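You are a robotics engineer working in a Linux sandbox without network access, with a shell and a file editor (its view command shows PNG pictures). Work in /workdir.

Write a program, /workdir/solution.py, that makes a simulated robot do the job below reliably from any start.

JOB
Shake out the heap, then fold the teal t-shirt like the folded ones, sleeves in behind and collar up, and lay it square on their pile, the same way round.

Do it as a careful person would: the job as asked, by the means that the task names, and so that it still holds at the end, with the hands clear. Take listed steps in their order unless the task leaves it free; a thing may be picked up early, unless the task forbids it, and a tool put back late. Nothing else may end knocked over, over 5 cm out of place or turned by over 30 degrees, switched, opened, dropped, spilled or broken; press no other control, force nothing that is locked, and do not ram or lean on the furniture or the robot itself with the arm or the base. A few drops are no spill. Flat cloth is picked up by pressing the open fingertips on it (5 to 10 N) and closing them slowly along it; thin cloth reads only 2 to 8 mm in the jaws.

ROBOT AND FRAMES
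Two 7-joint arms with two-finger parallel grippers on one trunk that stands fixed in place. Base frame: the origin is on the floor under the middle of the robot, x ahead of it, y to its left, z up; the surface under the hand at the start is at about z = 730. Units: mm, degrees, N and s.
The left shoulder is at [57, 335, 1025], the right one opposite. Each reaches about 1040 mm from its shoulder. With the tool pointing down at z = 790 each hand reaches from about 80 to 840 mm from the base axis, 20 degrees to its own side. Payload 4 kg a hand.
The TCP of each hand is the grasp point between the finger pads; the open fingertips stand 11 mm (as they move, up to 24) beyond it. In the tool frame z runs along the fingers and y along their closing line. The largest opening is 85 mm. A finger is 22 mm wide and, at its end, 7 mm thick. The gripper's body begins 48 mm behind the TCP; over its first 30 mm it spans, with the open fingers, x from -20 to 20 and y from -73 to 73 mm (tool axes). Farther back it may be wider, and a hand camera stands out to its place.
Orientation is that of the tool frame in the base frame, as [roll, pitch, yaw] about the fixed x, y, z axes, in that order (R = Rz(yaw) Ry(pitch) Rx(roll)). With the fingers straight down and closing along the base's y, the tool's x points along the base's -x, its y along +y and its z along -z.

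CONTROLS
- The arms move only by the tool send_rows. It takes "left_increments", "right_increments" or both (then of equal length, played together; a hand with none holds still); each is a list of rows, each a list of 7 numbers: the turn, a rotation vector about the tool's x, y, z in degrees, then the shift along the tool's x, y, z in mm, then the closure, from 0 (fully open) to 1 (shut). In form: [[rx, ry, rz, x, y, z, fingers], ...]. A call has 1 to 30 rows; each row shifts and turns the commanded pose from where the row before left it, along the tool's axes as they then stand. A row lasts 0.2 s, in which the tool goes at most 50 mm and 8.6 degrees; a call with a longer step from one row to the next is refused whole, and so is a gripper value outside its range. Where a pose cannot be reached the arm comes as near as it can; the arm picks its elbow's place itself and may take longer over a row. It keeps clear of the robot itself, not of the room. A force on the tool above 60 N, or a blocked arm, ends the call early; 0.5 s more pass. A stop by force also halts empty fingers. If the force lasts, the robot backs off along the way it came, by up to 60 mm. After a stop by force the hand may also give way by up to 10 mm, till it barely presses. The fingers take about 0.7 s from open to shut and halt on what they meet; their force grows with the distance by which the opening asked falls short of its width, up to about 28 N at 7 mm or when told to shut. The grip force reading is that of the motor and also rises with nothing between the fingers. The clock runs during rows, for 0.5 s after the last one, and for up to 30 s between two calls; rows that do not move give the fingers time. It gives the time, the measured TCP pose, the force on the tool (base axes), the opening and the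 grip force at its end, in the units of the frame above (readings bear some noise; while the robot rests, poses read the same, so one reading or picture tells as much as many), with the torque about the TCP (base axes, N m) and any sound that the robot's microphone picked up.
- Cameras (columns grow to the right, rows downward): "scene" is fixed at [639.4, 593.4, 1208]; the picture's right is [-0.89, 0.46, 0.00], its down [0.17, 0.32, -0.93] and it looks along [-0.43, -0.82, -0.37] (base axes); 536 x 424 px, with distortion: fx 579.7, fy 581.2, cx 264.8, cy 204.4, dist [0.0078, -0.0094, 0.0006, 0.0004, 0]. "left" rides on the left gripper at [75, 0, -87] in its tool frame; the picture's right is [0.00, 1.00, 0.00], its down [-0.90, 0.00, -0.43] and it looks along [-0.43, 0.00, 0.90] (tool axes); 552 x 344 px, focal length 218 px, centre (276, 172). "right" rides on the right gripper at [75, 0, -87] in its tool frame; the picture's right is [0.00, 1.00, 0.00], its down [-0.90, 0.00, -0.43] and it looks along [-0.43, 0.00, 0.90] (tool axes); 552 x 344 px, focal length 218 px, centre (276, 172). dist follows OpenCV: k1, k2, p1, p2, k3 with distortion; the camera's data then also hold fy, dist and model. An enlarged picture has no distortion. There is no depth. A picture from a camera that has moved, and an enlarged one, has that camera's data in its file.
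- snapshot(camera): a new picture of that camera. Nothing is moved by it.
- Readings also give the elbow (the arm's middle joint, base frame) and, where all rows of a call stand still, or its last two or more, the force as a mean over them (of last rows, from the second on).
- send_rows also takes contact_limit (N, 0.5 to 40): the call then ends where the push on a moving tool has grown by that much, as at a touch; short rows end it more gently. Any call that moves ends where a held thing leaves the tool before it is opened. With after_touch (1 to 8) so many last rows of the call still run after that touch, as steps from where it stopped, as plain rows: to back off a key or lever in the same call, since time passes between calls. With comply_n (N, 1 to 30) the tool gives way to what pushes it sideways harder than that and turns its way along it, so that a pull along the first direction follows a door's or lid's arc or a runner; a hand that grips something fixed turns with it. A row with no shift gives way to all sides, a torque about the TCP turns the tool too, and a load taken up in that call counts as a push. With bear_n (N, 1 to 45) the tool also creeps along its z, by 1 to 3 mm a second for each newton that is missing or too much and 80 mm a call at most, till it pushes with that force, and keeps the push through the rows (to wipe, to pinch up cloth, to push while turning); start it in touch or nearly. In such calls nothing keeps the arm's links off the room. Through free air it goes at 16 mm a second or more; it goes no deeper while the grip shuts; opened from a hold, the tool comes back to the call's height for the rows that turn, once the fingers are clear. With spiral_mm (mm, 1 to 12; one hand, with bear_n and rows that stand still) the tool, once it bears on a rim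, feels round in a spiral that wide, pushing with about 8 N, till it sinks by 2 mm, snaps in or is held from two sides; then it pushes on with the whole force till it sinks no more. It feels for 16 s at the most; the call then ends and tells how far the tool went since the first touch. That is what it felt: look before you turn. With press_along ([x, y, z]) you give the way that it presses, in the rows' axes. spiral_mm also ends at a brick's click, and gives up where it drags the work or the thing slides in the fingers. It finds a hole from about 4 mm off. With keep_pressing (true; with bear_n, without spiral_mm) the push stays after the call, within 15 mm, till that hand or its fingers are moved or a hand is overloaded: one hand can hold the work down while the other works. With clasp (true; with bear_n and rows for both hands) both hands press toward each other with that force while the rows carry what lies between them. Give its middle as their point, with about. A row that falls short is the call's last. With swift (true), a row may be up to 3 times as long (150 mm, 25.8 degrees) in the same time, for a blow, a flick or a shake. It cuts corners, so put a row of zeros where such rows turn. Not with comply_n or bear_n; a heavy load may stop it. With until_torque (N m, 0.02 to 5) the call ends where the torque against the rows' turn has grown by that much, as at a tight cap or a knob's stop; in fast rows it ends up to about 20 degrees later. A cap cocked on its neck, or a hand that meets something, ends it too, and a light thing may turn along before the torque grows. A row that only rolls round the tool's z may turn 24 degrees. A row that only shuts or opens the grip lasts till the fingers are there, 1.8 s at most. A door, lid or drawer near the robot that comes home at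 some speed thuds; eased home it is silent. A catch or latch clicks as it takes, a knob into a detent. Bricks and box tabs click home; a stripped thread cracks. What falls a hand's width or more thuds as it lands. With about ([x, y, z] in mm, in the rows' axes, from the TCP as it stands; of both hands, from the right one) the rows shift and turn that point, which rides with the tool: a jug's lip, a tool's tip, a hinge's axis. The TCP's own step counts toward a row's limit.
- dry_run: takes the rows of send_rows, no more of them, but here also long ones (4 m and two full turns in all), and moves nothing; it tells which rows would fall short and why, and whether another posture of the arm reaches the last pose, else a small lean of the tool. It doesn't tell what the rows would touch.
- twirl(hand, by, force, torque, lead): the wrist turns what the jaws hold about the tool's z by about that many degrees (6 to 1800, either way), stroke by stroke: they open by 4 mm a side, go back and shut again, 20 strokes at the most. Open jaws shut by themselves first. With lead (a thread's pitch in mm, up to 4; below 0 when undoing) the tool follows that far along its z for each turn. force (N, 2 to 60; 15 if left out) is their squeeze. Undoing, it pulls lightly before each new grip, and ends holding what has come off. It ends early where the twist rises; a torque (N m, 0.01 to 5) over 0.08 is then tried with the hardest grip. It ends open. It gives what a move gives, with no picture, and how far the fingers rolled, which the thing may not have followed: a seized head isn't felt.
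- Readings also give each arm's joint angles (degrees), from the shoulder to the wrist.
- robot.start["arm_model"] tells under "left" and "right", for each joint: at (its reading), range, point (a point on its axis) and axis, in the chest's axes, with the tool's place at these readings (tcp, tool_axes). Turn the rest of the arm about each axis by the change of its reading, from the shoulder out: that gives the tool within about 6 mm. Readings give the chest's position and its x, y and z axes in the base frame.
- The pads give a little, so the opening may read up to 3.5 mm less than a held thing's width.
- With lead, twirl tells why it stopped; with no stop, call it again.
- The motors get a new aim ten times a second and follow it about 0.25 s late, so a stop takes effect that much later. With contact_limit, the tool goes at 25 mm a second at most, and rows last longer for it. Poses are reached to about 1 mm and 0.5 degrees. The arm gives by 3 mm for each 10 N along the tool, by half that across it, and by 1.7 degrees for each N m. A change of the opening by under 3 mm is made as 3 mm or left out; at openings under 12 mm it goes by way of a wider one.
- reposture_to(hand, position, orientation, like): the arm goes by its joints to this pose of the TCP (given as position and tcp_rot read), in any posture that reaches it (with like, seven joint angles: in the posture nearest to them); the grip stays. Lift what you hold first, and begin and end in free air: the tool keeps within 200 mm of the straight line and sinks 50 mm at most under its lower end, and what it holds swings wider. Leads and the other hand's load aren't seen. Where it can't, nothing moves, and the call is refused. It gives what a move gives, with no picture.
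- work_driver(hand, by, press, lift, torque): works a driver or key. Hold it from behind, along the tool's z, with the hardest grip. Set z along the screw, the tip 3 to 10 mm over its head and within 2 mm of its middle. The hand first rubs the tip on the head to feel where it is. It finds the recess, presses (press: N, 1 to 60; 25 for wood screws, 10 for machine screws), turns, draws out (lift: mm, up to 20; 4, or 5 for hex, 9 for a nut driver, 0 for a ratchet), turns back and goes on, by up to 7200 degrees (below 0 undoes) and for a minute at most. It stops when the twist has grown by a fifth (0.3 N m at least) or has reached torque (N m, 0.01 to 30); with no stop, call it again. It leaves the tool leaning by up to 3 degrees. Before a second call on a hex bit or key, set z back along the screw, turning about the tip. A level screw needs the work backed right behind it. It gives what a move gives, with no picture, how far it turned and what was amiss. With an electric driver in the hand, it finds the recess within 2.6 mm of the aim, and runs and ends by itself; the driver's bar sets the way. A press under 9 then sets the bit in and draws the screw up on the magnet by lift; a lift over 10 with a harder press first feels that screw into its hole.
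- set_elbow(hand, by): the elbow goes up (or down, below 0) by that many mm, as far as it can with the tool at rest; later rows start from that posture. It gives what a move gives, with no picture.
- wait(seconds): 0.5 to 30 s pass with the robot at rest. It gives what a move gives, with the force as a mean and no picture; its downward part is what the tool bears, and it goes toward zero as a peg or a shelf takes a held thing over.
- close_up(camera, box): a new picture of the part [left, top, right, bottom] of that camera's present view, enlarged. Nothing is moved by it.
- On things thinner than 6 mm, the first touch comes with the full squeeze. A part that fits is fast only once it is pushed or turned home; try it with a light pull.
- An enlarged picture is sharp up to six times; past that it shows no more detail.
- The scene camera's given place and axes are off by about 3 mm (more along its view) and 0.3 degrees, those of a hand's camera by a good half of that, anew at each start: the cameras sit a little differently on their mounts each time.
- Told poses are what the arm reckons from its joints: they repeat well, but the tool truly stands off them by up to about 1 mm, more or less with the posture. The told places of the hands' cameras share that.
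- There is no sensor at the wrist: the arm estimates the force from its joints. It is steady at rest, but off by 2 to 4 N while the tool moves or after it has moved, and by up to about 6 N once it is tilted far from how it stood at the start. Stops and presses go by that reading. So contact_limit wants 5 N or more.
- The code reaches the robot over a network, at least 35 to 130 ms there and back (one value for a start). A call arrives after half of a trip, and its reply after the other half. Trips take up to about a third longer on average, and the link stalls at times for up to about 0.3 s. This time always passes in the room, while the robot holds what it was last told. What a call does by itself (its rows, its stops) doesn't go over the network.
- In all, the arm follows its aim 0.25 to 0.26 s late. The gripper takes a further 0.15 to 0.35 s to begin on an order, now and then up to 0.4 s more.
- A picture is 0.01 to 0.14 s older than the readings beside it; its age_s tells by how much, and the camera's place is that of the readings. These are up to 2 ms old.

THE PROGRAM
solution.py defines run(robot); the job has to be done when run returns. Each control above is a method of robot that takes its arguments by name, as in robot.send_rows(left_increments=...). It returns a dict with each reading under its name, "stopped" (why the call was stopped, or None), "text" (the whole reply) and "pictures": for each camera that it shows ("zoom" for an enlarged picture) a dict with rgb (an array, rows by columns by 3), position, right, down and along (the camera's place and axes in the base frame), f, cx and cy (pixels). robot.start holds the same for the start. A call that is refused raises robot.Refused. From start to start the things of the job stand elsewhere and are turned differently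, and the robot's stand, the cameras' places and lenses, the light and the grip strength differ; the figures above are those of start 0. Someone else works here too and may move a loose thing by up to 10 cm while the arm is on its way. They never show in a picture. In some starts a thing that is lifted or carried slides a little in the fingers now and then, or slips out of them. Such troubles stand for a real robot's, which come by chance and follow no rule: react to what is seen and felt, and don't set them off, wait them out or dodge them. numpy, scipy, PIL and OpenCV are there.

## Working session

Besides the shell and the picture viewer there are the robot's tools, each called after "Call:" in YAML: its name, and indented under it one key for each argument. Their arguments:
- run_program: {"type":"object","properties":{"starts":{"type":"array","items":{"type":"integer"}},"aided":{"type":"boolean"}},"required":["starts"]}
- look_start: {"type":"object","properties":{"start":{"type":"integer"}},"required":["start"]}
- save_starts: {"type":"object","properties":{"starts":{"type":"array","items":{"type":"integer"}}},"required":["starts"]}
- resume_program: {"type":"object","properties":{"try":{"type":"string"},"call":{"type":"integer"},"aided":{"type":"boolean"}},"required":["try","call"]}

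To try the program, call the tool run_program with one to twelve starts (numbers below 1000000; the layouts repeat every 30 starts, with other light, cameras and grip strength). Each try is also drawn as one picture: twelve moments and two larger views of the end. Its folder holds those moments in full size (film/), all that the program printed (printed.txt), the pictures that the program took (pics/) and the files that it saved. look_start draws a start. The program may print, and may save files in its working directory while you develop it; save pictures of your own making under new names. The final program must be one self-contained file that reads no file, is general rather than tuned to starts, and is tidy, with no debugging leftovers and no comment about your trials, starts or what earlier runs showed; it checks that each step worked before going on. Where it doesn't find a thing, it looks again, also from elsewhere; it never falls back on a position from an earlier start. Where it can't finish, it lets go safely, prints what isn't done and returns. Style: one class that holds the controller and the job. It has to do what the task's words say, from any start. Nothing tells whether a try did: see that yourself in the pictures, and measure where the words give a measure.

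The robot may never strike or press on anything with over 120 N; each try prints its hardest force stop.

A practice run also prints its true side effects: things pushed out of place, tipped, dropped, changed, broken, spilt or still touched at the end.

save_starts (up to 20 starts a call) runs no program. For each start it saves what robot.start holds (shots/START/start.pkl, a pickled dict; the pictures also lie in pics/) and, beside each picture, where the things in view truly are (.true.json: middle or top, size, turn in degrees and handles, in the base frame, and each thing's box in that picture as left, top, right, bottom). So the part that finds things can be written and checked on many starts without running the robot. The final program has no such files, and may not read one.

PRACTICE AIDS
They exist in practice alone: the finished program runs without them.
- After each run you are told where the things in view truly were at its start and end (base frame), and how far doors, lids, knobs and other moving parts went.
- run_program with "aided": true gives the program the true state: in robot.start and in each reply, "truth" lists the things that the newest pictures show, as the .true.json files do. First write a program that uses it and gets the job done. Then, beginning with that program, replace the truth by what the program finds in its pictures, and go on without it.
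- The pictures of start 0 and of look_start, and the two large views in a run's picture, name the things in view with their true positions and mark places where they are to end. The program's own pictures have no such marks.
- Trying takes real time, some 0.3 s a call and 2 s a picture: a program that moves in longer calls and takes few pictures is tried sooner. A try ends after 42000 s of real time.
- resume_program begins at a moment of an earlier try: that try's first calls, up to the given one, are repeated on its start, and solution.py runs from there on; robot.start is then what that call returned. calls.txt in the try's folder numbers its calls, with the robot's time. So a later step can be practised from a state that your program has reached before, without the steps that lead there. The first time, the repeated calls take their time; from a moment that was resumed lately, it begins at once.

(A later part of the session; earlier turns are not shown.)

View /workdir/tmp/a.png

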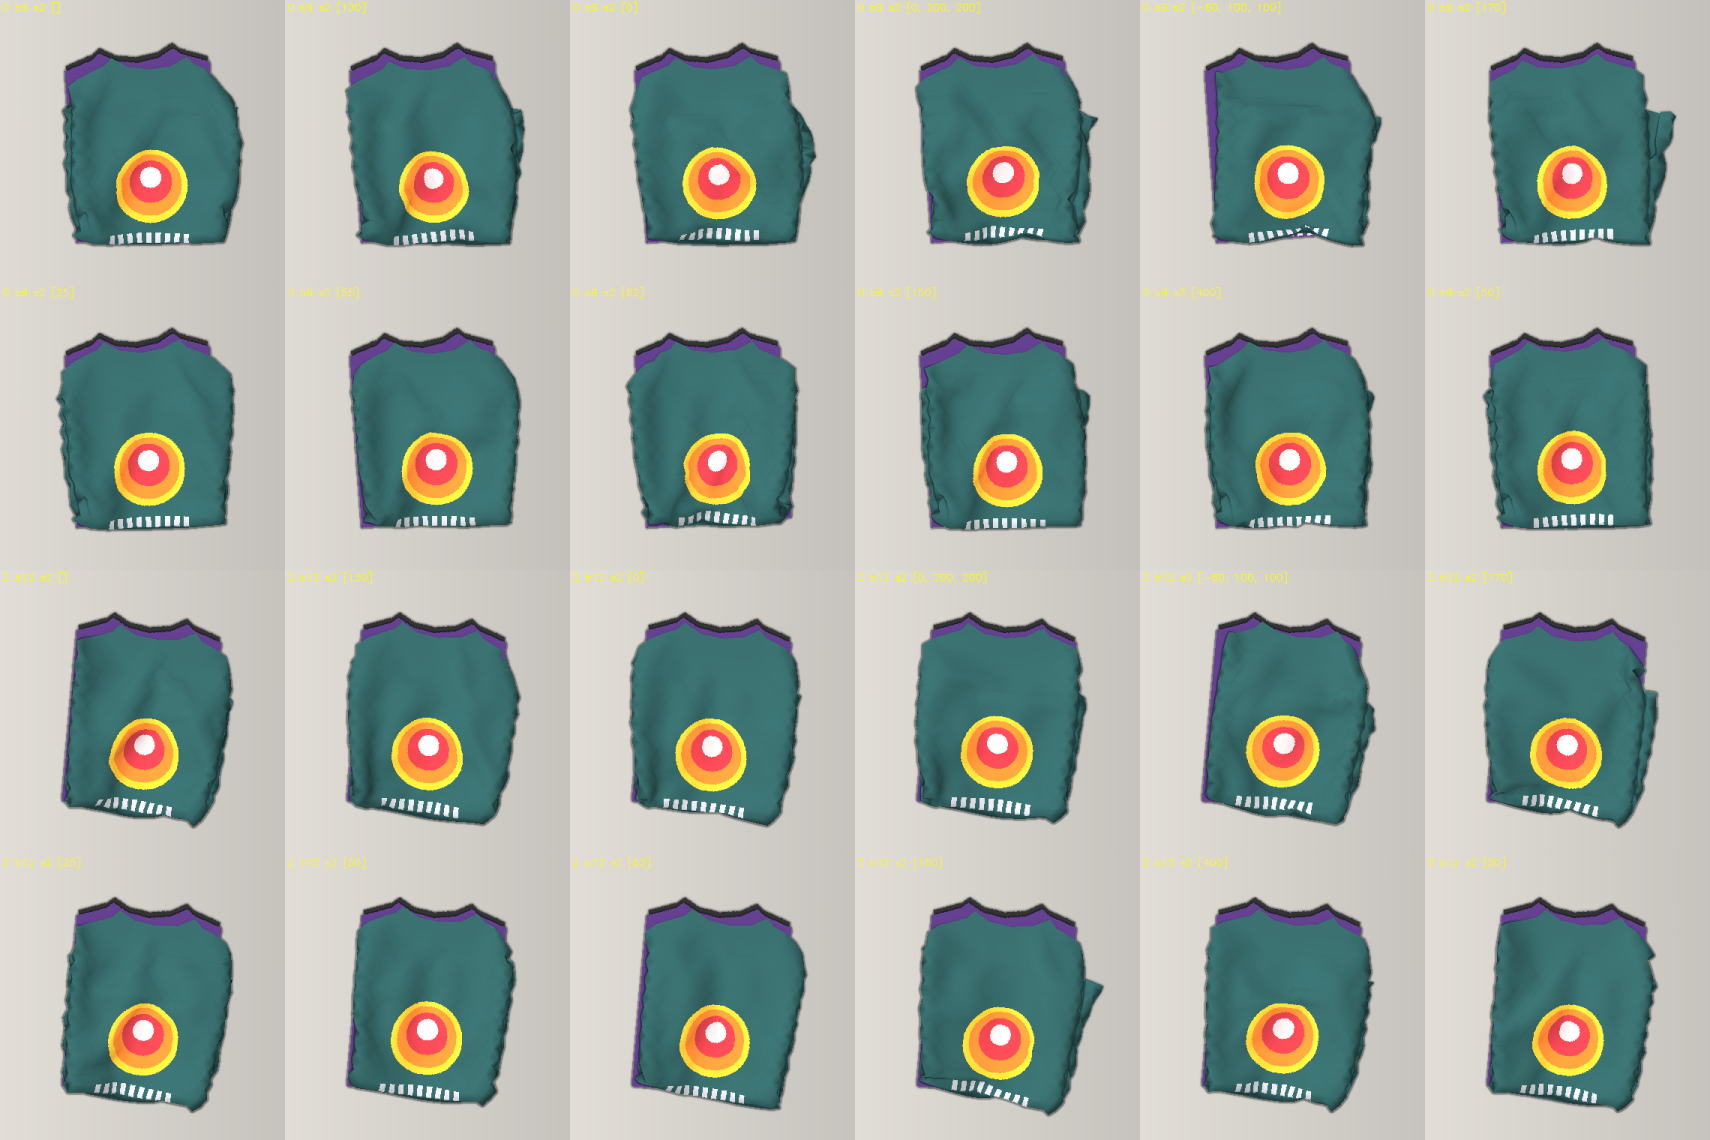

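```bash
cd /workdir; ls; wc -l src/*.py sim/*.py; cat src/main.py
```

```text
base.py
core.py
e1.py
e2.py
e3.py
kin.py
mk.sh
mock0.py
pics
runs
shots
sim
solution.py
src
start0
tile.py
tmp
vis.py
   209 src/a_base.py
   150 src/dev.py
   750 src/main.py
    50 src/var.py
   262 sim/cloth.py
     9 sim/film3.py
    47 sim/free.py
    22 sim/go.py
   175 sim/jit.py
     4 sim/one.py
   276 sim/robot.py
    21 sim/t1.py
    15 sim/t2.py
    27 sim/three.py
     6 sim/two.py
    23 sim/uu.py
    55 sim/x1.py
    17 sim/x2.py
  2118 total
"""Shakes out a heaped t-shirt, folds it and lays it on the pile of folded ones.

Lengths are in mm and angles in degrees. A place on the table is the complex number x + iy.
A place on a shirt is counted from its middle line at the armpits: real toward the collar,
imaginary to the side. A placement (origin, axis) turns the second into the first.
A hand's pose is [x, y, z, yaw, tilt x, tilt y, opening]: the place of its fingertips, the way
its camera stands out, the way its fingers lean from straight down, and the gap between them.
"""
import cv2
import numpy as np
from scipy import ndimage
from scipy.interpolate import PchipInterpolator, interp1d
from scipy.spatial.distance import cdist
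from scipy.spatial.transform import Rotation

LEFT, RIGHT = HANDS = ("left", "right")
SIDE = {LEFT: 1, RIGHT: -1}
SHOULDER = {LEFT: np.array([57.0, 335.0, 1025.0]), RIGHT: np.array([57.0, -335.0, 1025.0])}
UPPER_ARM, FOREARM, HAND, TIP = 421.0, 314.0, 334.0, 24.0
JAW = 40.0
FINGERS_IN_VIEW = np.array([(0, 325), (50, 264), (108, 254), (135, 234), (174, 193), (213, 193),
                            (213, 242), (190, 298), (276, 298), (276, 344), (0, 344)])

TABLE, PILE_TOP = 730.0, 766.0
NEAREST, RIGHTMOST, REACH = 215.0, -418.0, 922.0
CELL = 2.0
GRID = (110 + CELL * np.arange(445))[:, None] + 1j * (-540 + CELL * np.arange(665))

HEM, CUFF, COLLAR = -360 + 230j, 116 + 345j, 282 + 70j
HALF_OUTLINE = np.array([HEM, 230j, -7 + 279j, CUFF, 222 + 174j, 250 + 136j, 268 + 84j, COLLAR, 264 + 40j])
PRINT = 35.0
HOLDS = ((HEM, CUFF, 0), (HEM, HEM, 150), (CUFF, CUFF, 200), (CUFF, HEM, 300))
HALF_WIDTH, LENGTH = 139.0, 356.0
CREASE = COLLAR.real - LENGTH


def toward(angle):
    return np.exp(1j * np.radians(angle))


def heading(way):
    return np.angle(way, deg=True)


def unit(way):
    return way / (np.abs(way) + 1e-9)


def dot(a, b):
    return (a * np.conj(b)).real


def flat(point):
    return complex(point[0], point[1])


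def wrap(angle, period=360.0):
    return (angle + period / 2) % period - period / 2


def on_side(place, side):
    return complex(place.real, side * place.imag)


def outline(low=-np.inf, high=np.inf, end=-np.inf):
    """Points and outward normals round the shirt, folded in at two sides and at the hem's end."""
    corners = np.r_[HALF_OUTLINE, HALF_OUTLINE[::-1].conj(), HEM]
    corners = np.maximum(corners.real, end) + 1j * np.clip(corners.imag, low, high)
    walked = np.r_[0, np.cumsum(np.abs(np.diff(corners)) + 1e-6)]
    points = np.interp(np.arange(3, walked[-1], 6), walked, corners)
    return points, 1j * unit(np.roll(points, -1) - np.roll(points, 1))


def cell(places):
    index = (np.asarray(places) - GRID[0, 0]) / CELL
    return np.array([index.real, index.imag])


def sample(field, places):
    return ndimage.map_coordinates(field, cell(np.atleast_1d(places)), order=1, mode="nearest")


def signed_distance(mask):
    """Distance to the edge of a region, below zero inside it."""
    steps = ndimage.distance_transform_edt(~mask) - ndimage.distance_transform_edt(mask)
    return ndimage.gaussian_filter(CELL * (steps - 0.5 * np.sign(steps)), 1)


def slope(field, places):
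    return unit(sum(way * (sample(field, places + 4 * way) - sample(field, places - 4 * way)) for way in (1, 1j)))


def largest(mask):
    labels, count = ndimage.label(mask)
    return labels == 1 + np.argmax(np.bincount(labels.ravel())[1:]) if count else mask


def enclosed(places):
    corners = np.round(cell(places)[::-1].T).astype(np.int32)
    return cv2.fillPoly(np.zeros(GRID.shape, np.uint8), [corners], 1) > 0


class ShirtFolder:
    LIFT, RIM, SWEEP, LOW, APEX, INSET, PULL, PACE = 170, -10, 60, 22, 200, 15, 4, 300

    def __init__(self, robot):
        self.robot = robot
        self.state = robot.start
        self.aim = {hand: self.start_pose(hand) for hand in HANDS}
        self.queue = []
        self.twist = {}
        self.pictures = []
        self.shirt = self.distance = self.ink = None
        self.pile = self.placement = None
        self.mishaps = self.lays = 0

    # ------------------------------------------------------------------ arms

    def position(self, hand):
        return self.state[hand + "_position"] + self.rotation(hand).apply([0, 0, TIP])

    def rotation(self, hand):
        return Rotation.from_euler("xyz", self.state[hand + "_tcp_rot"], degrees=True)

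    @staticmethod
    def outward(hand, place):
        return place - flat(SHOULDER[hand])

    def start_pose(self, hand):
        position = self.position(hand)
        near = heading(self.outward(hand, flat(position))) - SIDE[hand] * self.state[hand + "_joint angles"][6]
        yaw = heading(flat(self.rotation(hand).apply([1, 0, 0])))
        return np.array([*position, near + wrap(yaw - near), 0, 0, 85])

    def lean_range(self, hand, place, z):
        """The least and the greatest outward lean of the fingers with which the arm reaches a point."""
        lean = np.arange(-40.0, 130.0, 0.25)
        out = abs(self.outward(hand, place)) - HAND * np.sin(np.radians(lean))
        up = z - SHOULDER[hand][2] + HAND * np.cos(np.radians(lean))
        span = np.hypot(out, up)
        bend = np.arccos(np.clip((FOREARM ** 2 + span ** 2 - UPPER_ARM ** 2) / (2 * FOREARM * span), -1, 1))
        wrist = np.degrees(np.arctan2(up, out) - bend) - lean + 90
        excess = np.maximum.reduce([span - 718, 275 - span, 170 - out, 3 * (wrist - 105), 0 * lean])
        best = np.flatnonzero(excess <= excess.min())
        return lean[best[0]], lean[best[-1]]

    def frame(self, hand, pose):
        out, tilt = unit(self.outward(hand, flat(pose))), flat(pose[4:6])
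        tilt += out * (np.clip(dot(tilt, out), *self.lean_range(hand, flat(pose), pose[2])) - dot(tilt, out))
        return (Rotation.from_rotvec([tilt.imag, -tilt.real, 0], degrees=True)
                * Rotation.from_euler("xz", [180, pose[3]], degrees=True))

    def joints(self, hand, pose):
        """Where foot, shoulder, elbow, wrist and fingertips are when the elbow is at its highest."""
        shoulder, wrist = SHOULDER[hand], pose[:3] - self.frame(hand, pose).apply([0, 0, HAND])
        span = np.linalg.norm(wrist - shoulder)
        way = (wrist - shoulder) / span
        along = min((UPPER_ARM ** 2 + span ** 2 - FOREARM ** 2) / (2 * span), UPPER_ARM)
        up = ([0, 0, 1] - way[2] * way) / np.hypot(way[0], way[1])
        elbow = shoulder + along * way + np.sqrt(UPPER_ARM ** 2 - along ** 2) * up
        return np.array([[*shoulder[:2], TABLE], shoulder, elbow, wrist, pose[:3]])

    def go(self, poses):
        """Takes free hands to poses, each as soon as the other arm leaves it room."""
        self.send()
        waiting = [hand for hand, pose in poses.items() if np.abs(pose - self.aim[hand])[:6].max() > 1]
        waiting.sort(key=lambda hand: -self.clearance({**self.aim, hand: poses[hand]}))
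        for hand in waiting:
            try:
                self.reposture(hand, poses[hand])
            except self.robot.Refused:
                self.glide({hand: poses[hand]})
                self.send()

    def reposture(self, hand, pose):
        """Takes a free hand to a pose by its joints, with the elbow high and a little inward."""
        frame, (_, shoulder, elbow, wrist, tip) = self.frame(hand, pose), self.joints(hand, pose)
        out = unit(flat(wrist - shoulder))
        upper, fore, tool = (np.degrees(np.arctan2(dot(flat(link), out), link[2])) for link in (elbow - shoulder, wrist - elbow, tip - wrist))
        like = np.array([-SIDE[hand] * heading(out), upper, 8, fore - upper, 0, wrap(tool - fore), SIDE[hand] * (heading(out) - pose[3])])
        self.state = self.robot.reposture_to(hand=hand, position=(tip - frame.apply([0, 0, TIP])).tolist(), like=like.tolist(),
                                             orientation=frame.as_euler("xyz", degrees=True).tolist())
        self.aim = {**self.aim, hand: np.r_[pose[:6], self.aim[hand][6]]}

    def clearance(self, poses):
        """The least distance between the middle lines of the two arms."""
        share = np.linspace(0, 1, 8)[:, None, None]
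        arms = (self.joints(hand, pose) for hand, pose in poses.items())
        return cdist(*((arm[:-1] + share * np.diff(arm, axis=0)).reshape(-1, 3) for arm in arms)).min()

    def make_room(self, poses, level=False):
        """Leans the hand that is nearer to the robot outward till the arms are well apart.

        With level it leans only about the line along which its fingers close.
        """
        hand = min(poses, key=lambda hand: poses[hand][0])
        way = unit(self.outward(hand, flat(poses[hand])))
        if level:
            way = toward(poses[hand][3]) * np.sign(dot(way, toward(poses[hand][3])))
        for _ in range(9):
            if len(poses) < 2 or self.clearance(poses) > 165:
                break
            poses[hand][4:6] += 5 * way.real, 5 * way.imag
        return poses

    def within_reach(self, hand, places):
        """Where a hand can pinch without its wrist meeting the side wall or its own foot."""
        out = np.abs(self.outward(hand, places))
        wrist = self.outward(hand, places).imag * np.maximum(280 / out, 1) + SHOULDER[hand][1]
        return (200 < out) & (out < REACH) & (np.real(places) > NEAREST) & (wrist > RIGHTMOST)

    def room_for_both(self, places):
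        return self.clearance({hand: self.pose(hand, place, TABLE + 56) for hand, place in places.items()}) > 140

    def pose(self, hand, place=None, z=None, yaw=None, tilt=0j, opening=None):
        """The hand's aimed pose with the given parts changed."""
        place = flat(self.aim[hand]) if place is None else place
        given = [place.real, place.imag, z, yaw, tilt.real, tilt.imag, opening]
        return np.array([old if new is None else new for old, new in zip(self.aim[hand], given)], float)

    def pair(self, middle, line, span, z):
        """Poses of the two holding hands, the left one lying toward the heading line from the right one."""
        return self.make_room({hand: self.pose(hand, middle + SIDE[hand] * span / 2 * toward(line), z, line + self.twist[hand])
                               for hand in HANDS})

    def held_line(self):
        left, right = flat(self.aim[LEFT]), flat(self.aim[RIGHT])
        return (left + right) / 2, 90 + wrap(heading(left - right) - 90), abs(left - right)

    def glide(self, *stops, speed=600.0, ease=True):
        """Queues one even move through the stops, each a dict of poses by hand."""
        keys = [self.aim]
        for stop in stops:
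            keys.append({**keys[-1], **stop})
        ways = {hand: interp1d(np.linspace(0, 1, len(keys)), [key[hand] for key in keys], axis=0) for hand in HANDS}
        share = np.linspace(0, 1, len(stops) * max(3, 24 // len(stops)) + 1)
        cost = np.full(len(share) - 1, 1e-4)
        for hand, way in ways.items():
            poses = way(share)
            frames = Rotation.concatenate([self.frame(hand, pose) for pose in poses])
            turns = np.degrees((frames[:-1].inv() * frames[1:]).magnitude())
            shifts = np.linalg.norm(np.diff(poses[:, :3], axis=0), axis=1)
            cost = np.maximum.reduce([cost, turns / (20 if speed > 200 else 7), shifts / (speed * 0.2)])
        total = np.r_[0, np.cumsum(cost)]
        rows = np.ones(max(1, int(np.ceil(total[-1] + ease - 0.05))))
        rows[[0, -1]] = 0.5 if ease else 1.0
        for at in np.interp(np.cumsum(rows) / rows.sum() * total[-1], total, share):
            self.queue.append({hand: way(at) for hand, way in ways.items()})
        self.aim = keys[-1]

    def pause(self, rows):
        self.queue += [{hand: pose.copy() for hand, pose in self.aim.items()}] * rows

    def increments(self, hand, poses):
        frame, rows = self.rotation(hand), []
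        position = np.array(self.state[hand + "_position"])
        for pose in poses:
            goal = self.frame(hand, pose)
            turn = (frame.inv() * goal).as_rotvec(degrees=True)
            shift = frame.inv().apply(pose[:3] - goal.apply([0, 0, TIP]) - position)
            turn *= min(1, 25 / max(np.linalg.norm(turn), 1e-9))
            shift *= min(1, 148 / max(np.linalg.norm(shift), 1e-9))
            rows.append([float(value) for value in (*turn, *shift, np.clip(1 - pose[6] / 85, 0, 1))])
            position, frame = position + frame.apply(shift), frame * Rotation.from_rotvec(turn, degrees=True)
        return rows

    def send(self, hands=HANDS, **options):
        """Plays the queued rows. A stop that was not asked for or a lost hold raises RuntimeError."""
        while self.queue:
            batch, self.queue = self.queue[:30], self.queue[30:]
            rows = {hand + "_increments": self.increments(hand, [row[hand] for row in batch]) for hand in hands}
            steps = np.concatenate(list(rows.values()))
            if np.linalg.norm(steps[:, :3], axis=1).max() > 8.5 or np.linalg.norm(steps[:, 3:6], axis=1).max() > 49.5:
                rows["swift"] = True
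            self.state = self.robot.send_rows(**rows, **options)
            if self.state["stopped"]:
                self.queue = []
                self.aim = dict(min(batch, key=lambda row: sum(np.linalg.norm(row[hand][:3] - self.position(hand)) for hand in hands)))
                self.settle()
                if "contact_limit" not in options:
                    raise RuntimeError(self.state["stopped"])
        self.check_hold()

    def settle(self):
        """Takes the places where the hands are as their aims."""
        self.aim = {hand: np.r_[self.position(hand), self.aim[hand][3:]] for hand in HANDS}

    def check_hold(self):
        for hand in self.twist:
            if self.state[hand + "_grip_width"] < 1.0:
                raise RuntimeError(f"the {hand} hand is empty")

    # ------------------------------------------------------------------ gripping

    def level_grip(self, hand, place, yaw):
        """The nearest yaw, and the tilt, with which both fingertips reach the table at a place."""
        out = heading(self.outward(hand, place))
        lean = np.clip(0, *self.lean_range(hand, place, TABLE + 25))
        limit = max(55 - 1.5 * abs(lean), 0) if lean else 90
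        off = np.clip(wrap(yaw - out, 180), -limit, limit)
        return yaw + off - wrap(yaw - out, 180), toward(out + off) * lean / np.cos(np.radians(off))

    def off_pile(self, places):
        """How far outside the pile's edges places lie, below zero on it."""
        places = (places - self.pile[0]) / self.pile[1] - CREASE - LENGTH / 2
< truncated lines 344-518 >
    def cloth(self, placement):
        """The places that the shirt covers, counted as on a shirt at this placement."""
        return (GRID[self.shirt] - placement[0]) / placement[1]

    def misfit(self, shape):
        """By how much the shirt falls short of each point of an outline, and how far it sticks out of it."""
        places = self.on_shirt(shape[0])
        return sample(self.distance, places), signed_distance(enclosed(places))[self.shirt].max()

    def face_up(self):
        return (self.ink & (np.abs(GRID - self.on_shirt(PRINT)) < 85)).sum() * CELL ** 2 > 3000

    def edge_at(self, side, start, end):
        """How far from its middle line the shirt ends on one side, at every 20 mm along it."""
        cloth = self.cloth(self.placement)
        bands = (side * cloth.imag[np.abs(cloth.real - along) < 4] for along in np.arange(start, end, 20))
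        return np.array([band.max(initial=0) for band in bands])

    # ------------------------------------------------------------------ shaking out

    def hang_and_trail(self, height):
        """Lifts the shirt in the right hand, shakes it and draws it out on the table, up to a height of the hand.

        Gives its loose tip, the heading in which that points and the length from the hand to it.
        """
        top, end = 680 + 130j, 330 - 390j
        self.glide({RIGHT: self.pose(RIGHT, z=TABLE + 176)},
                   {RIGHT: self.pose(RIGHT, top, 1516, heading(self.outward(RIGHT, top)))}, speed=550)
        for shift, z in ((-40j, 1426), (0, 1516), (-40j, 1426), (0, 1516)):
            self.glide({RIGHT: self.pose(RIGHT, top + shift, z)}, ease=False)
        self.pause(2)
        self.glide({RIGHT: self.pose(RIGHT, end, TABLE + height, heading(self.outward(RIGHT, end)))}, speed=400)
        self.look([LEFT], 380)
        cloth = GRID[self.shirt]
        tip = cloth[np.argmax(dot(cloth, top - end))]
        return tip, heading(top - end), abs(tip - end) + 0.55 * height

    def lay_by_diagonal(self):
        """Hangs the shirt from its lowest tip till it hangs from corner to corner, and lays it down by these."""
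        middle, self.lays = GRID[self.shirt].mean(), 0
        cloth = GRID[self.shirt & (self.distance < -12) & self.within_reach(RIGHT, GRID) & (self.off_pile(GRID) > 45)]
        tip = cloth[np.argmax(np.abs(cloth - middle))] if len(cloth) else middle
        self.go({LEFT: self.look_pose(LEFT, 380)})
        self.pinch({RIGHT: self.grip_near(RIGHT, tip, heading(middle - tip), 400)})
        tip, way, length = self.hang_and_trail(86)
        for _ in range(4):
            self.release()
            self.pinch({RIGHT: self.grip_near(RIGHT, tip, way)})
            tip, way, length = self.hang_and_trail(206)
            if length > 640:
                break
        self.pinch({LEFT: self.grip_near(LEFT, tip, way)}, way, [(450 + 0j, 100, 700)])
        self.twist[RIGHT] = self.aim[RIGHT][3] - way
        self.hang_and_lay(400 - 405j, 100, 440, length - 60, 800)

    def hang_and_lay(self, end, line, drop, slack, longest):
        """Lifts the shirt in both hands, pulls it taut, shakes it and lays it down toward the robot.

        The right hand ends at end. The cloth hangs by drop and becomes taut between two spans.
        """
        away, top = toward(line - 90), TABLE + drop + 16
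        start = end + longest / 2 * toward(line) + away * min(drop + 20, 600)
        self.carry(start - 90 * away, line, slack, top)
        self.send()
        self.settle()
        self.glide(self.pair(start - 90 * away, line, longest, top), speed=50, ease=False)
        self.send(contact_limit=6)
        span = self.held_line()[2]
        for back, dip in ((180, 50), (70, 0), (180, 50)):
            self.glide(self.pair(start - back * away, line, span, top - dip), ease=False)
        self.glide(self.pair(start, line, span, top), speed=450, ease=False)
        self.pause(1)
        middle = end + span / 2 * toward(line)
        stops = [self.pair(middle + back * away, line, span, TABLE + 1 + rise) for back, rise in ((30, 28), (0, 12))]
        for stop in stops:
            stop[LEFT][2] += self.floor(flat(stops[1][LEFT]), 60) - TABLE
        self.glide(*stops, speed=400)
        self.release()

    def carry(self, middle, line, span, z):
        """Queues lifting the pair of hands and swinging them round to a pose."""
        start, (middle0, line0, span0) = dict(self.aim), self.held_line()
        stops = []
        for share in np.linspace(0, 1, 9)[1:]:
            across = share ** 1.5
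            stop = self.pair(middle0 + across * (middle - middle0), line0 + across * (line - line0), span0 + share * (span - span0), z)
            for hand, pose in stop.items():
                pose[2] += (1 - share) * (start[hand][2] - z)
                pose[3] += (1 - share) * (start[hand][3] - line0 - self.twist[hand])
            stops.append(stop)
        self.glide(*stops, speed=500)

    def corner(self, corner):
        """The tip of the cloth that stands for a corner of the fitted outline, and how far off it lies."""
        place = self.on_shirt(corner)
        cloth = GRID[self.shirt]
        tip = cloth[np.argmax(dot(cloth - place, self.placement[1] * unit(corner + 80)) - 0.3 * np.abs(cloth - place))]
        return tip, abs(tip - place)

    def corner_grip(self, hand, corner, line):
        """The grip at a corner and how far it lies from where the outline has that corner."""
        tip, off = self.corner(corner)
        place, yaw = self.grip_near(hand, tip, line)
        return (place, yaw), off + abs(place - tip)

    def lay_by_corners(self):
        """Lays the shirt open by two neighbouring corners, if two show; best by one side, collar to the left."""
        options = []
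        for right, left, rank in HOLDS:
            for side in (1, -1):
                corners = {RIGHT: on_side(right, side), LEFT: on_side(left, -side if left == right else side)}
                line = 90 + wrap(heading(self.corner(corners[LEFT])[0] - self.corner(corners[RIGHT])[0]) - 90)
                try:
                    grips, offs = zip(*(self.corner_grip(hand, corners[hand], line) for hand in HANDS))
                except RuntimeError:
                    continue
                places = {hand: grip[0] for hand, grip in zip(HANDS, grips)}
                if max(offs) < 160 and abs(line - 90) < 110 and abs(places[LEFT] - places[RIGHT]) > 280 and self.room_for_both(places):
                    options.append((rank + sum(offs), right, left, line, dict(zip(HANDS, grips))))
        if not options:
            return False
        _, right, left, line, grips = min(options, key=lambda option: option[0])
        end, turned, drop, longest = {(HEM, CUFF): (335 - 408j, 101, 645, 510), (CUFF, HEM): (260 - 260j, 80, 645, 510),
                                      (HEM, HEM): (260 - 360j, 90, 630, 480), (CUFF, CUFF): (320 - 408j, 90, 480, 710)}[right, left]
        middle = end + longest / 2 * toward(turned)
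        self.pinch(grips, line, [(middle, turned, longest), (middle + drop, turned, longest)])
        self.hang_and_lay(end, turned, drop, min(self.held_line()[2], longest - 60), longest)
        self.lays += 1
        return True

    def shake_out(self):
        """One step toward an open shirt. Gives the step to take next."""
        self.placement = self.fit(self.distance, outline())
        gaps, beyond = self.misfit(outline())
        if (np.abs(gaps) < 12).mean() > 0.25 and beyond < 200 and self.lay_by_corners():
            return self.fold_first_side
        self.lay_by_diagonal()
        return self.shake_out

    # ------------------------------------------------------------------ folding

    def fold_over(self, side, width):
        """Turns one side of the face-down shirt in, by its hem corner and its cuff, along a line at this width."""
        origin, axis = self.placement
        grips = {hand: self.grip_near(hand, self.on_shirt(on_side(corner, side)), heading(axis))
                 for hand, corner in ((RIGHT, HEM + 12 - 20j), (LEFT, CUFF - 8 - 28j))}
        self.pinch(grips, heading(axis), [(self.on_shirt(-120), heading(axis), 460)])
        inward = -1j * side * axis
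        travel = {hand: 2 * (dot(origin - place, inward) - width) - {LEFT: 46, RIGHT: 26}[hand] for hand, (place, _) in grips.items()}
        self.glide(*({hand: self.pose(hand, grips[hand][0] + inward * travel[hand] * (1 - np.cos(angle)) / 2,
                                      TABLE + 1 + 14 * angle / np.pi + np.sin(angle) * (15 + 0.25 * travel[hand]))
                      for hand in HANDS} for angle in np.linspace(0, np.pi, 9)[1:]), speed=280)
        self.release(45 * inward)

    def fold_by_hanging(self):
        """Lifts the face-up shirt along its near fold line and lays it face down with that side on top."""
        line, middle = heading(self.placement[1]), 725 - 125j
        grips = {hand: self.grip_near(hand, self.on_shirt(along + 1j * (HALF_WIDTH + 3)), line) for hand, along in ((RIGHT, HEM.real), (LEFT, 240))}
        span, drop = abs(grips[LEFT][0] - grips[RIGHT][0]) + 8, HALF_WIDTH + CUFF.imag
        self.pinch(grips, line, [(middle - drop, 90, span), (middle, 90, span)])
        self.carry(middle - drop, 90, span, TABLE + drop)
        self.pause(2)
        self.glide(self.pair(middle - 25, 90, span, TABLE + 23), self.pair(middle, 90, span, TABLE + 11), speed=350)
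        self.release()

    def fold_first_side(self):
        self.placement = origin, axis = self.fit(self.distance, outline())
        gaps, beyond = self.misfit(outline())
        if (np.abs(gaps) < 20).mean() < max(0.85 - 0.07 * self.lays, 0.6) or gaps.max() > 30 + 25 * self.lays or beyond > 45:
            return self.shake_out()
        if self.face_up():
            if not self.room_for_both({RIGHT: self.on_shirt(HEM.real + 1j * HALF_WIDTH), LEFT: self.on_shirt(240 + 1j * HALF_WIDTH)}) or axis.imag < -0.2:
                return self.shake_out()
            self.fold_by_hanging()
        else:
            if abs(heading(axis) - 88) > 15 or not 490 < origin.real < 620 or origin.imag > 0:
                return self.shake_out()
            self.fold_over(-1, HALF_WIDTH)
        return self.fold_second_side

    def fold_second_side(self):
        shape = outline(-HALF_WIDTH)
        self.placement = self.fit(self.distance, shape)
        self.placement = self.refine(self.distance, [part[shape[0].imag > 10 - HALF_WIDTH] for part in shape], self.placement)[0]
        gaps, beyond = self.misfit(shape)
        if (np.abs(gaps) < 25).mean() < 0.75 or beyond > 70 or self.face_up() or self.placement[1].imag < 0.9:
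            return self.fold_first_side()
        self.fold_over(1, (3 * HALF_WIDTH - np.median(self.edge_at(-1, -320, 200))) / 2)
        return self.fold_in_half

    def fold_in_half(self):
        shape = outline(-HALF_WIDTH, HALF_WIDTH)
        self.placement = self.refine(self.distance, shape, self.placement)[0]
        gaps, beyond = self.misfit(shape)
        if (np.abs(gaps) < 25).mean() < 0.7 or beyond > 80:
            return self.fold_second_side()
        axis = self.placement[1]
        line = heading(axis) - 90
        grips = {hand: self.grip_near(hand, self.on_shirt(262 - 1j * SIDE[hand] * (HALF_WIDTH - self.INSET)), line, rim=self.RIM) for hand in HANDS}
        middle, span = (grips[LEFT][0] + grips[RIGHT][0]) / 2, abs(grips[LEFT][0] - grips[RIGHT][0]) + self.PULL
        held = (middle - self.placement[0]) / axis
        slide = np.clip((70 - self.on_shirt(CREASE).imag) / axis.imag, 0, 300)
        reach, apex = held.real - JAW / 2 - CREASE, self.APEX
        crease = self.on_shirt(CREASE + slide + 1j * held.imag)
        path = [(middle, 10), (middle + (slide - 60) / 2 * axis, apex / 2), (crease + (reach + 30 - 0.8 * apex) * axis, apex - 15), (crease, apex),
                (crease - (reach + 10 - 0.8 * apex) * axis, apex - 15), (crease - (reach - 0.33 * apex) * axis, apex / 2),
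                (crease - (reach - 15) * axis, 60), (crease - (reach + 5) * axis, self.LOW)]
        self.pinch(grips, line, [(place, line, span) for place, _ in path[::2]])
        self.glide(*(self.pair(place, line, span, TABLE + rise) for place, rise in path[1:]), speed=self.PACE)
        self.release(-self.SWEEP * axis)
        self.placement = (self.on_shirt(2 * CREASE + slide), -axis)
        return self.lay_on_pile

    def lay_on_pile(self):
        shape = outline(-HALF_WIDTH, HALF_WIDTH, CREASE)
        self.placement = self.refine(self.distance, shape, self.placement)[0]
        gaps, beyond = self.misfit(shape)
        if (np.abs(gaps) < 30).mean() < 0.7 or beyond > 90 or not self.face_up():
            return self.fold_in_half()
        axis = self.placement[1]
        line = heading(axis) + 90
        grips = {hand: self.grip_near(hand, self.on_shirt(CREASE - 20 + 1j * SIDE[hand] * (HALF_WIDTH - 22)), line, rim=self.RIM) for hand in HANDS}
        middle, span = (grips[LEFT][0] + grips[RIGHT][0]) / 2, abs(grips[LEFT][0] - grips[RIGHT][0]) + 4
        origin, way = self.pile
        final, lift = heading(way) + 90, self.LIFT
        held = CREASE + JAW / 2 - self.RIM * 0.5 + 12 + 1j * ((middle - self.placement[0]) / axis).imag
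        places = np.r_[middle, middle - 60 * axis, origin + way * (held + np.array([340 - 120j, 260 - 10j, 130, 0]))]
        keys = np.c_[places.real, places.imag, [line, line, final - 35, final - 5, final, final],
                     [TABLE + 10, TABLE + 0.6 * lift, *(PILE_TOP + np.array([lift, lift, min(lift, 60 + 0.35 * lift), 22]))]]
        walked = np.r_[0, np.cumsum(np.hypot(np.abs(np.diff(places)), np.diff(keys[:, 3])))]
        path = PchipInterpolator(walked, keys)(np.linspace(0, walked[-1], 25))
        self.pinch(grips, line, [(flat(key), key[2], span) for key in path[::6]])
        self.glide(*(self.pair(flat(key), key[2], span, key[3]) for key in path), speed=220)
        self.release()
        self.placement = self.pile
        return self.check_pile

    def check_pile(self):
        self.find_shirt(PILE_TOP + 8)
        return None

    # ------------------------------------------------------------------ the job

    def work(self):
        step, trouble = self.lay_heap_out, "it ran out of tries"
        for _ in range(MOST_STEPS):
            try:
                self.look()
                self.find_pile()
                step, self.mishaps = step(), 0
            except (RuntimeError, self.robot.Refused) as error:
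                trouble, self.mishaps = str(error), self.mishaps + 1
                self.put_down()
                if self.mishaps > 2:
                    step, self.mishaps = self.lay_heap_out, 1
            if step is None:
                return
        self.send()
        print(f"The shirt is not folded on the pile: {trouble}.")

    def lay_heap_out(self):
        self.lay_by_diagonal()
        return self.shake_out


MOST_STEPS = 20


def run(robot):
    ShirtFolder(robot).work()
```

```bash
cd /workdir; sed -n 300,480p src/main.py
```

```text
        off = np.clip(wrap(yaw - out, 180), -limit, limit)
        return yaw + off - wrap(yaw - out, 180), toward(out + off) * lean / np.cos(np.radians(off))

    def off_pile(self, places):
        """How far outside the pile's edges places lie, below zero on it."""
        places = (places - self.pile[0]) / self.pile[1] - CREASE - LENGTH / 2
        return np.maximum(np.abs(np.real(places)) - LENGTH / 2, np.abs(np.imag(places)) - HALF_WIDTH)

    def floor(self, place, margin=0.0):
        return PILE_TOP if self.off_pile(place) < margin else TABLE

    def grip_near(self, hand, place, yaw, radius=120, rim=3):
        """The place nearest to the given one where both fingertips come down rim inside the shirt's edge, and the yaw there."""
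        yaw = self.level_grip(hand, place, yaw)[0]
        spots = GRID[self.shirt & (np.abs(GRID - place) < radius)]
        spots = spots[self.within_reach(hand, spots) & (np.abs(self.off_pile(spots) - 12) > 32)]
        for pad in (7 + 0.5j * JAW, 7 - 0.5j * JAW, -7 + 0.5j * JAW, -7 - 0.5j * JAW):
            spots = spots[sample(self.distance, spots + pad * toward(yaw)) < -(max(rim, 5 * self.mishaps) if self.mishaps else rim)]
        if not len(spots):
            raise RuntimeError("there is no cloth to pinch")
        return spots[np.argmin(np.abs(spots - place))], yaw

    def choose_turns(self, stops):
        """Half turns of the hands that suit wrists and cameras at all stops, each of (place, yaw) by hand."""
        hands = list(stops[0])

        def strain(turns):
            rolls, worst = [], 0.0
            for stop in stops:
                cameras = []
                for hand, turn in zip(hands, turns):
                    place, yaw = stop[hand]
                    cameras.append(place + 75 * toward(yaw + turn))
                    rolls.append(abs(yaw + turn - heading(self.outward(hand, place))))
                    worst = max(worst, rolls[-1], -270 - cameras[-1].imag)
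                if len(cameras) == 2:
                    worst = max(worst, 245 - abs(cameras[0] - cameras[1]))
            return max(worst, 130) + 0.1 * np.mean(rolls)

        return dict(zip(hands, min((180.0 * (np.array(turns) - 3) for turns in np.ndindex(*[7] * len(hands))), key=strain)))

    def pinch(self, grips, line=0.0, later=()):
        """Presses the open fingertips on the cloth and shuts them. grips: (place, yaw) by hand.

        later holds (middle, line, span) of the poses that the pair of hands will pass.
        """
        stops = [grips] + [{hand: (middle + SIDE[hand] * span / 2 * toward(turned), grips[hand][1] + turned - line) for hand in grips}
                           for middle, turned, span in later]
        turns, down = self.choose_turns(stops), {}
        for hand, (place, yaw) in grips.items():
            down[hand] = self.pose(hand, place, self.floor(place) + 9, *self.level_grip(hand, place, yaw + turns[hand]), JAW)
        self.make_room(down, level=True)
        self.go(self.make_room({hand: np.r_[pose[:2], TABLE + 156, pose[3:]] for hand, pose in down.items()}))
        self.glide(down, speed=300)
        self.send()
        if any(np.linalg.norm(self.position(hand)[:2] - down[hand][:2]) > 12 for hand in grips):
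            raise RuntimeError("the cloth is out of reach")
        self.twist.update({hand: down[hand][3] - line for hand in grips})
        lean = max(abs(flat(pose[4:6])) for pose in down.values())
        self.squeeze(list(grips), [JAW] * (3 + int(lean / 15)) + [0.8 * JAW, 0.6 * JAW, 0.4 * JAW, 0, 0])
        weak = [hand for hand in grips if self.state[hand + "_finger_force"] < 14]
        if weak:
            self.squeeze(weak, [max(self.state[hand + "_grip_width"] for hand in weak) + 6] * 2 + [0, 0, 0])

    def squeeze(self, hands, openings):
        """Runs the fingers through these openings while they bear on the cloth."""
        self.settle()
        for step, opening in enumerate(openings):
            self.aim = {**self.aim, **{hand: np.r_[self.aim[hand][0] + 0.2 * (-1) ** step, self.aim[hand][1:6], opening] for hand in hands}}
            self.pause(1)
        self.send(hands, bear_n=8)
        self.settle()

    def release(self, sweep=0j):
        """Queues opening the fingers, brushing them along by sweep and lifting them off the cloth."""
        hands, self.twist = list(self.twist), {}
        self.set_fingers(hands, JAW)
        for shift, rise in ((0j, 1), (0j, 1), (sweep, 4)):
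            self.glide({hand: self.pose(hand, flat(self.aim[hand]) + shift, self.aim[hand][2] + rise) for hand in hands}, speed=150, ease=False)
        self.glide({hand: self.pose(hand, z=self.aim[hand][2] + 130) for hand in hands}, speed=400, ease=False)

    def put_down(self):
        """Lowers whatever is still held to the table and lets go of it."""
        self.queue = []
        hands, self.twist = list(self.twist), {}
        self.settle()
        self.glide({hand: self.pose(hand, z=PILE_TOP + 66) for hand in hands if self.aim[hand][2] > PILE_TOP + 66}, speed=400)
        self.twist = dict.fromkeys(hands or HANDS)
        self.release()

    # ------------------------------------------------------------------ seeing

    def look_pose(self, hand, aside):
        place = 420 + 1j * SIDE[hand] * aside
        out = self.outward(hand, place)
        return self.pose(hand, place, 1318, heading(out), 25 * unit(out))

    def set_fingers(self, hands, opening):
        self.aim = {**self.aim, **{hand: np.r_[self.aim[hand][:6], opening] for hand in hands}}
        self.pause(2)

    def look(self, hands=HANDS, aside=175):
        """Raises the hands, takes their pictures and finds the shirt in them."""
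        self.go({hand: self.look_pose(hand, aside) for hand in hands})
        if any(self.aim[hand][6] < 85 for hand in hands):
            self.set_fingers(hands, 85)
            self.send()
        self.pictures = [self.robot.snapshot(camera=hand)["pictures"][hand] for hand in hands]
        self.find_shirt(TABLE + 4)

    def colours(self, z):
        """Maps, at a height, of where all cameras see the shirt's teal, the pile's purple and a print."""
        fingers = [FINGERS_IN_VIEW, FINGERS_IN_VIEW * [-1, 1] + [552, 0]]
        clear = cv2.fillPoly(np.ones(self.pictures[0]["rgb"].shape[:2], np.float32), fingers, 0)
        shares = np.full((3, *GRID.shape), np.inf)
        for picture in self.pictures:
            rays = np.dstack([GRID.real, GRID.imag, np.full(GRID.shape, z)]) - picture["position"]
            depth = np.maximum(rays @ picture["along"], 1)
            pixels = np.float32(np.dstack([picture[centre] - 0.5 + picture["f"] * (rays @ picture[axis]) / depth
                                           for centre, axis in (("cx", "right"), ("cy", "down"))]))
            seen = cv2.remap(clear, pixels, None, cv2.INTER_LINEAR) > 0.99
            rgb = cv2.GaussianBlur(cv2.remap(np.float32(picture["rgb"]), pixels, None, cv2.INTER_LINEAR), (0, 0), 1)
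            brightness = rgb.sum(2)
            table = seen & (brightness > np.percentile(brightness[seen], 55))
            red, green, blue = np.moveaxis(rgb / np.median(rgb[table], 0), 2, 0)
            contrast = np.array([(green - red) / 0.085, (blue - green) / 0.14, (red - blue) / 0.25])
            shares = np.where(seen, np.minimum(shares, contrast), shares)
        return np.isfinite(shares) & (shares > 1)

    def find_shirt(self, z):
        teal, purple, ink = self.colours(z)
        teal = ndimage.binary_opening(teal)
        if teal.sum() * CELL ** 2 < 8000:
            raise RuntimeError("the shirt is not in view")
        labels = ndimage.label(ink)[0]
        rims = [np.bincount(labels[ndimage.binary_dilation(cloth, iterations=6)], minlength=labels.max() + 1) for cloth in (teal, purple)]
        self.ink = ink & (rims[0] > rims[1])[labels]
        self.shirt = ndimage.binary_fill_holes(largest(ndimage.binary_closing(teal | self.ink, iterations=4)))
        self.distance = signed_distance(self.shirt)

    def find_pile(self):
        """Updates the placement of the pile's top shirt, unless too little of it shows."""
        top = ndimage.binary_fill_holes(largest(ndimage.binary_opening(self.colours(PILE_TOP - 6)[1], iterations=2)))
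        if top.sum() * CELL ** 2 > 1.6 * HALF_WIDTH * LENGTH:
            self.pile = self.fit(signed_distance(top), outline(-HALF_WIDTH + 2, HALF_WIDTH - 2, CREASE + 4))

    @staticmethod
    def refine(distance, shape, placement):
        """Draws an outline onto the nearest edges. Gives its placement and the length that then matches."""
        (points, normals), (origin, axis) = shape, placement
        for reach in (24, 18, 14, 10, 8, 6, 6, 6):
            places = origin + axis * points
            gaps, ways = sample(distance, places), slope(distance, places)
            weights = np.exp(-(gaps / reach) ** 2 / 2) * (dot(ways, axis * normals) > 0.85)
            rates = np.c_[ways.real, ways.imag, dot(ways, 1j * axis * points) / 300]
            step = -np.linalg.solve(rates.T @ (weights[:, None] * rates) + 0.5 * np.eye(3), rates.T @ (weights * gaps))
            origin, axis = origin + flat(step), axis * np.exp(1j * step[2] / 300)
        return (origin, axis), 6 * weights.sum()

    def fit(self, distance, shape):
        """The placement at which an outline follows most of a region's edge and leaves least of it out."""
        edge = GRID[np.abs(distance) < 1][::3]
        points, normals = shape[0][::2], shape[1][::2]
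        middle, turns = edge.mean(), heading(slope(distance, edge)[:, None] / normals)
        votes = np.zeros((90, 120, 120), np.float32)
        for change in (-2, -1, 0, 1, 2):
            turn = (np.round(turns / 4).astype(int) + change) % 90
            origin = (edge[:, None] - toward(4 * turn) * points - middle) / 10 + 60.5 + 60.5j
            np.add.at(votes, (turn, *(np.clip(part, 0, 119).astype(int) for part in (origin.real, origin.imag))), 1)
        votes = ndimage.gaussian_filter(votes, (0.5, 0.9, 0.9), mode="wrap")
        peaks = np.argwhere((votes == ndimage.maximum_filter(votes, 5, mode="wrap")) & (votes > 0))
        results = []
        for turn, row, column in peaks[np.argsort(-votes[tuple(peaks.T)])[:30]]:
            (origin, axis), matched = self.refine(distance, shape, (middle + 10 * complex(row - 60, column - 60), toward(4 * turn)))
            left_out = ((distance < -6) & ~enclosed(origin + axis * points)).sum() * CELL ** 2
            results.append((matched - left_out / 50, (origin, axis)))
        return max(results, key=lambda result: result[0])[1]

    def on_shirt(self, places):
        return self.placement[0] + self.placement[1] * places
```

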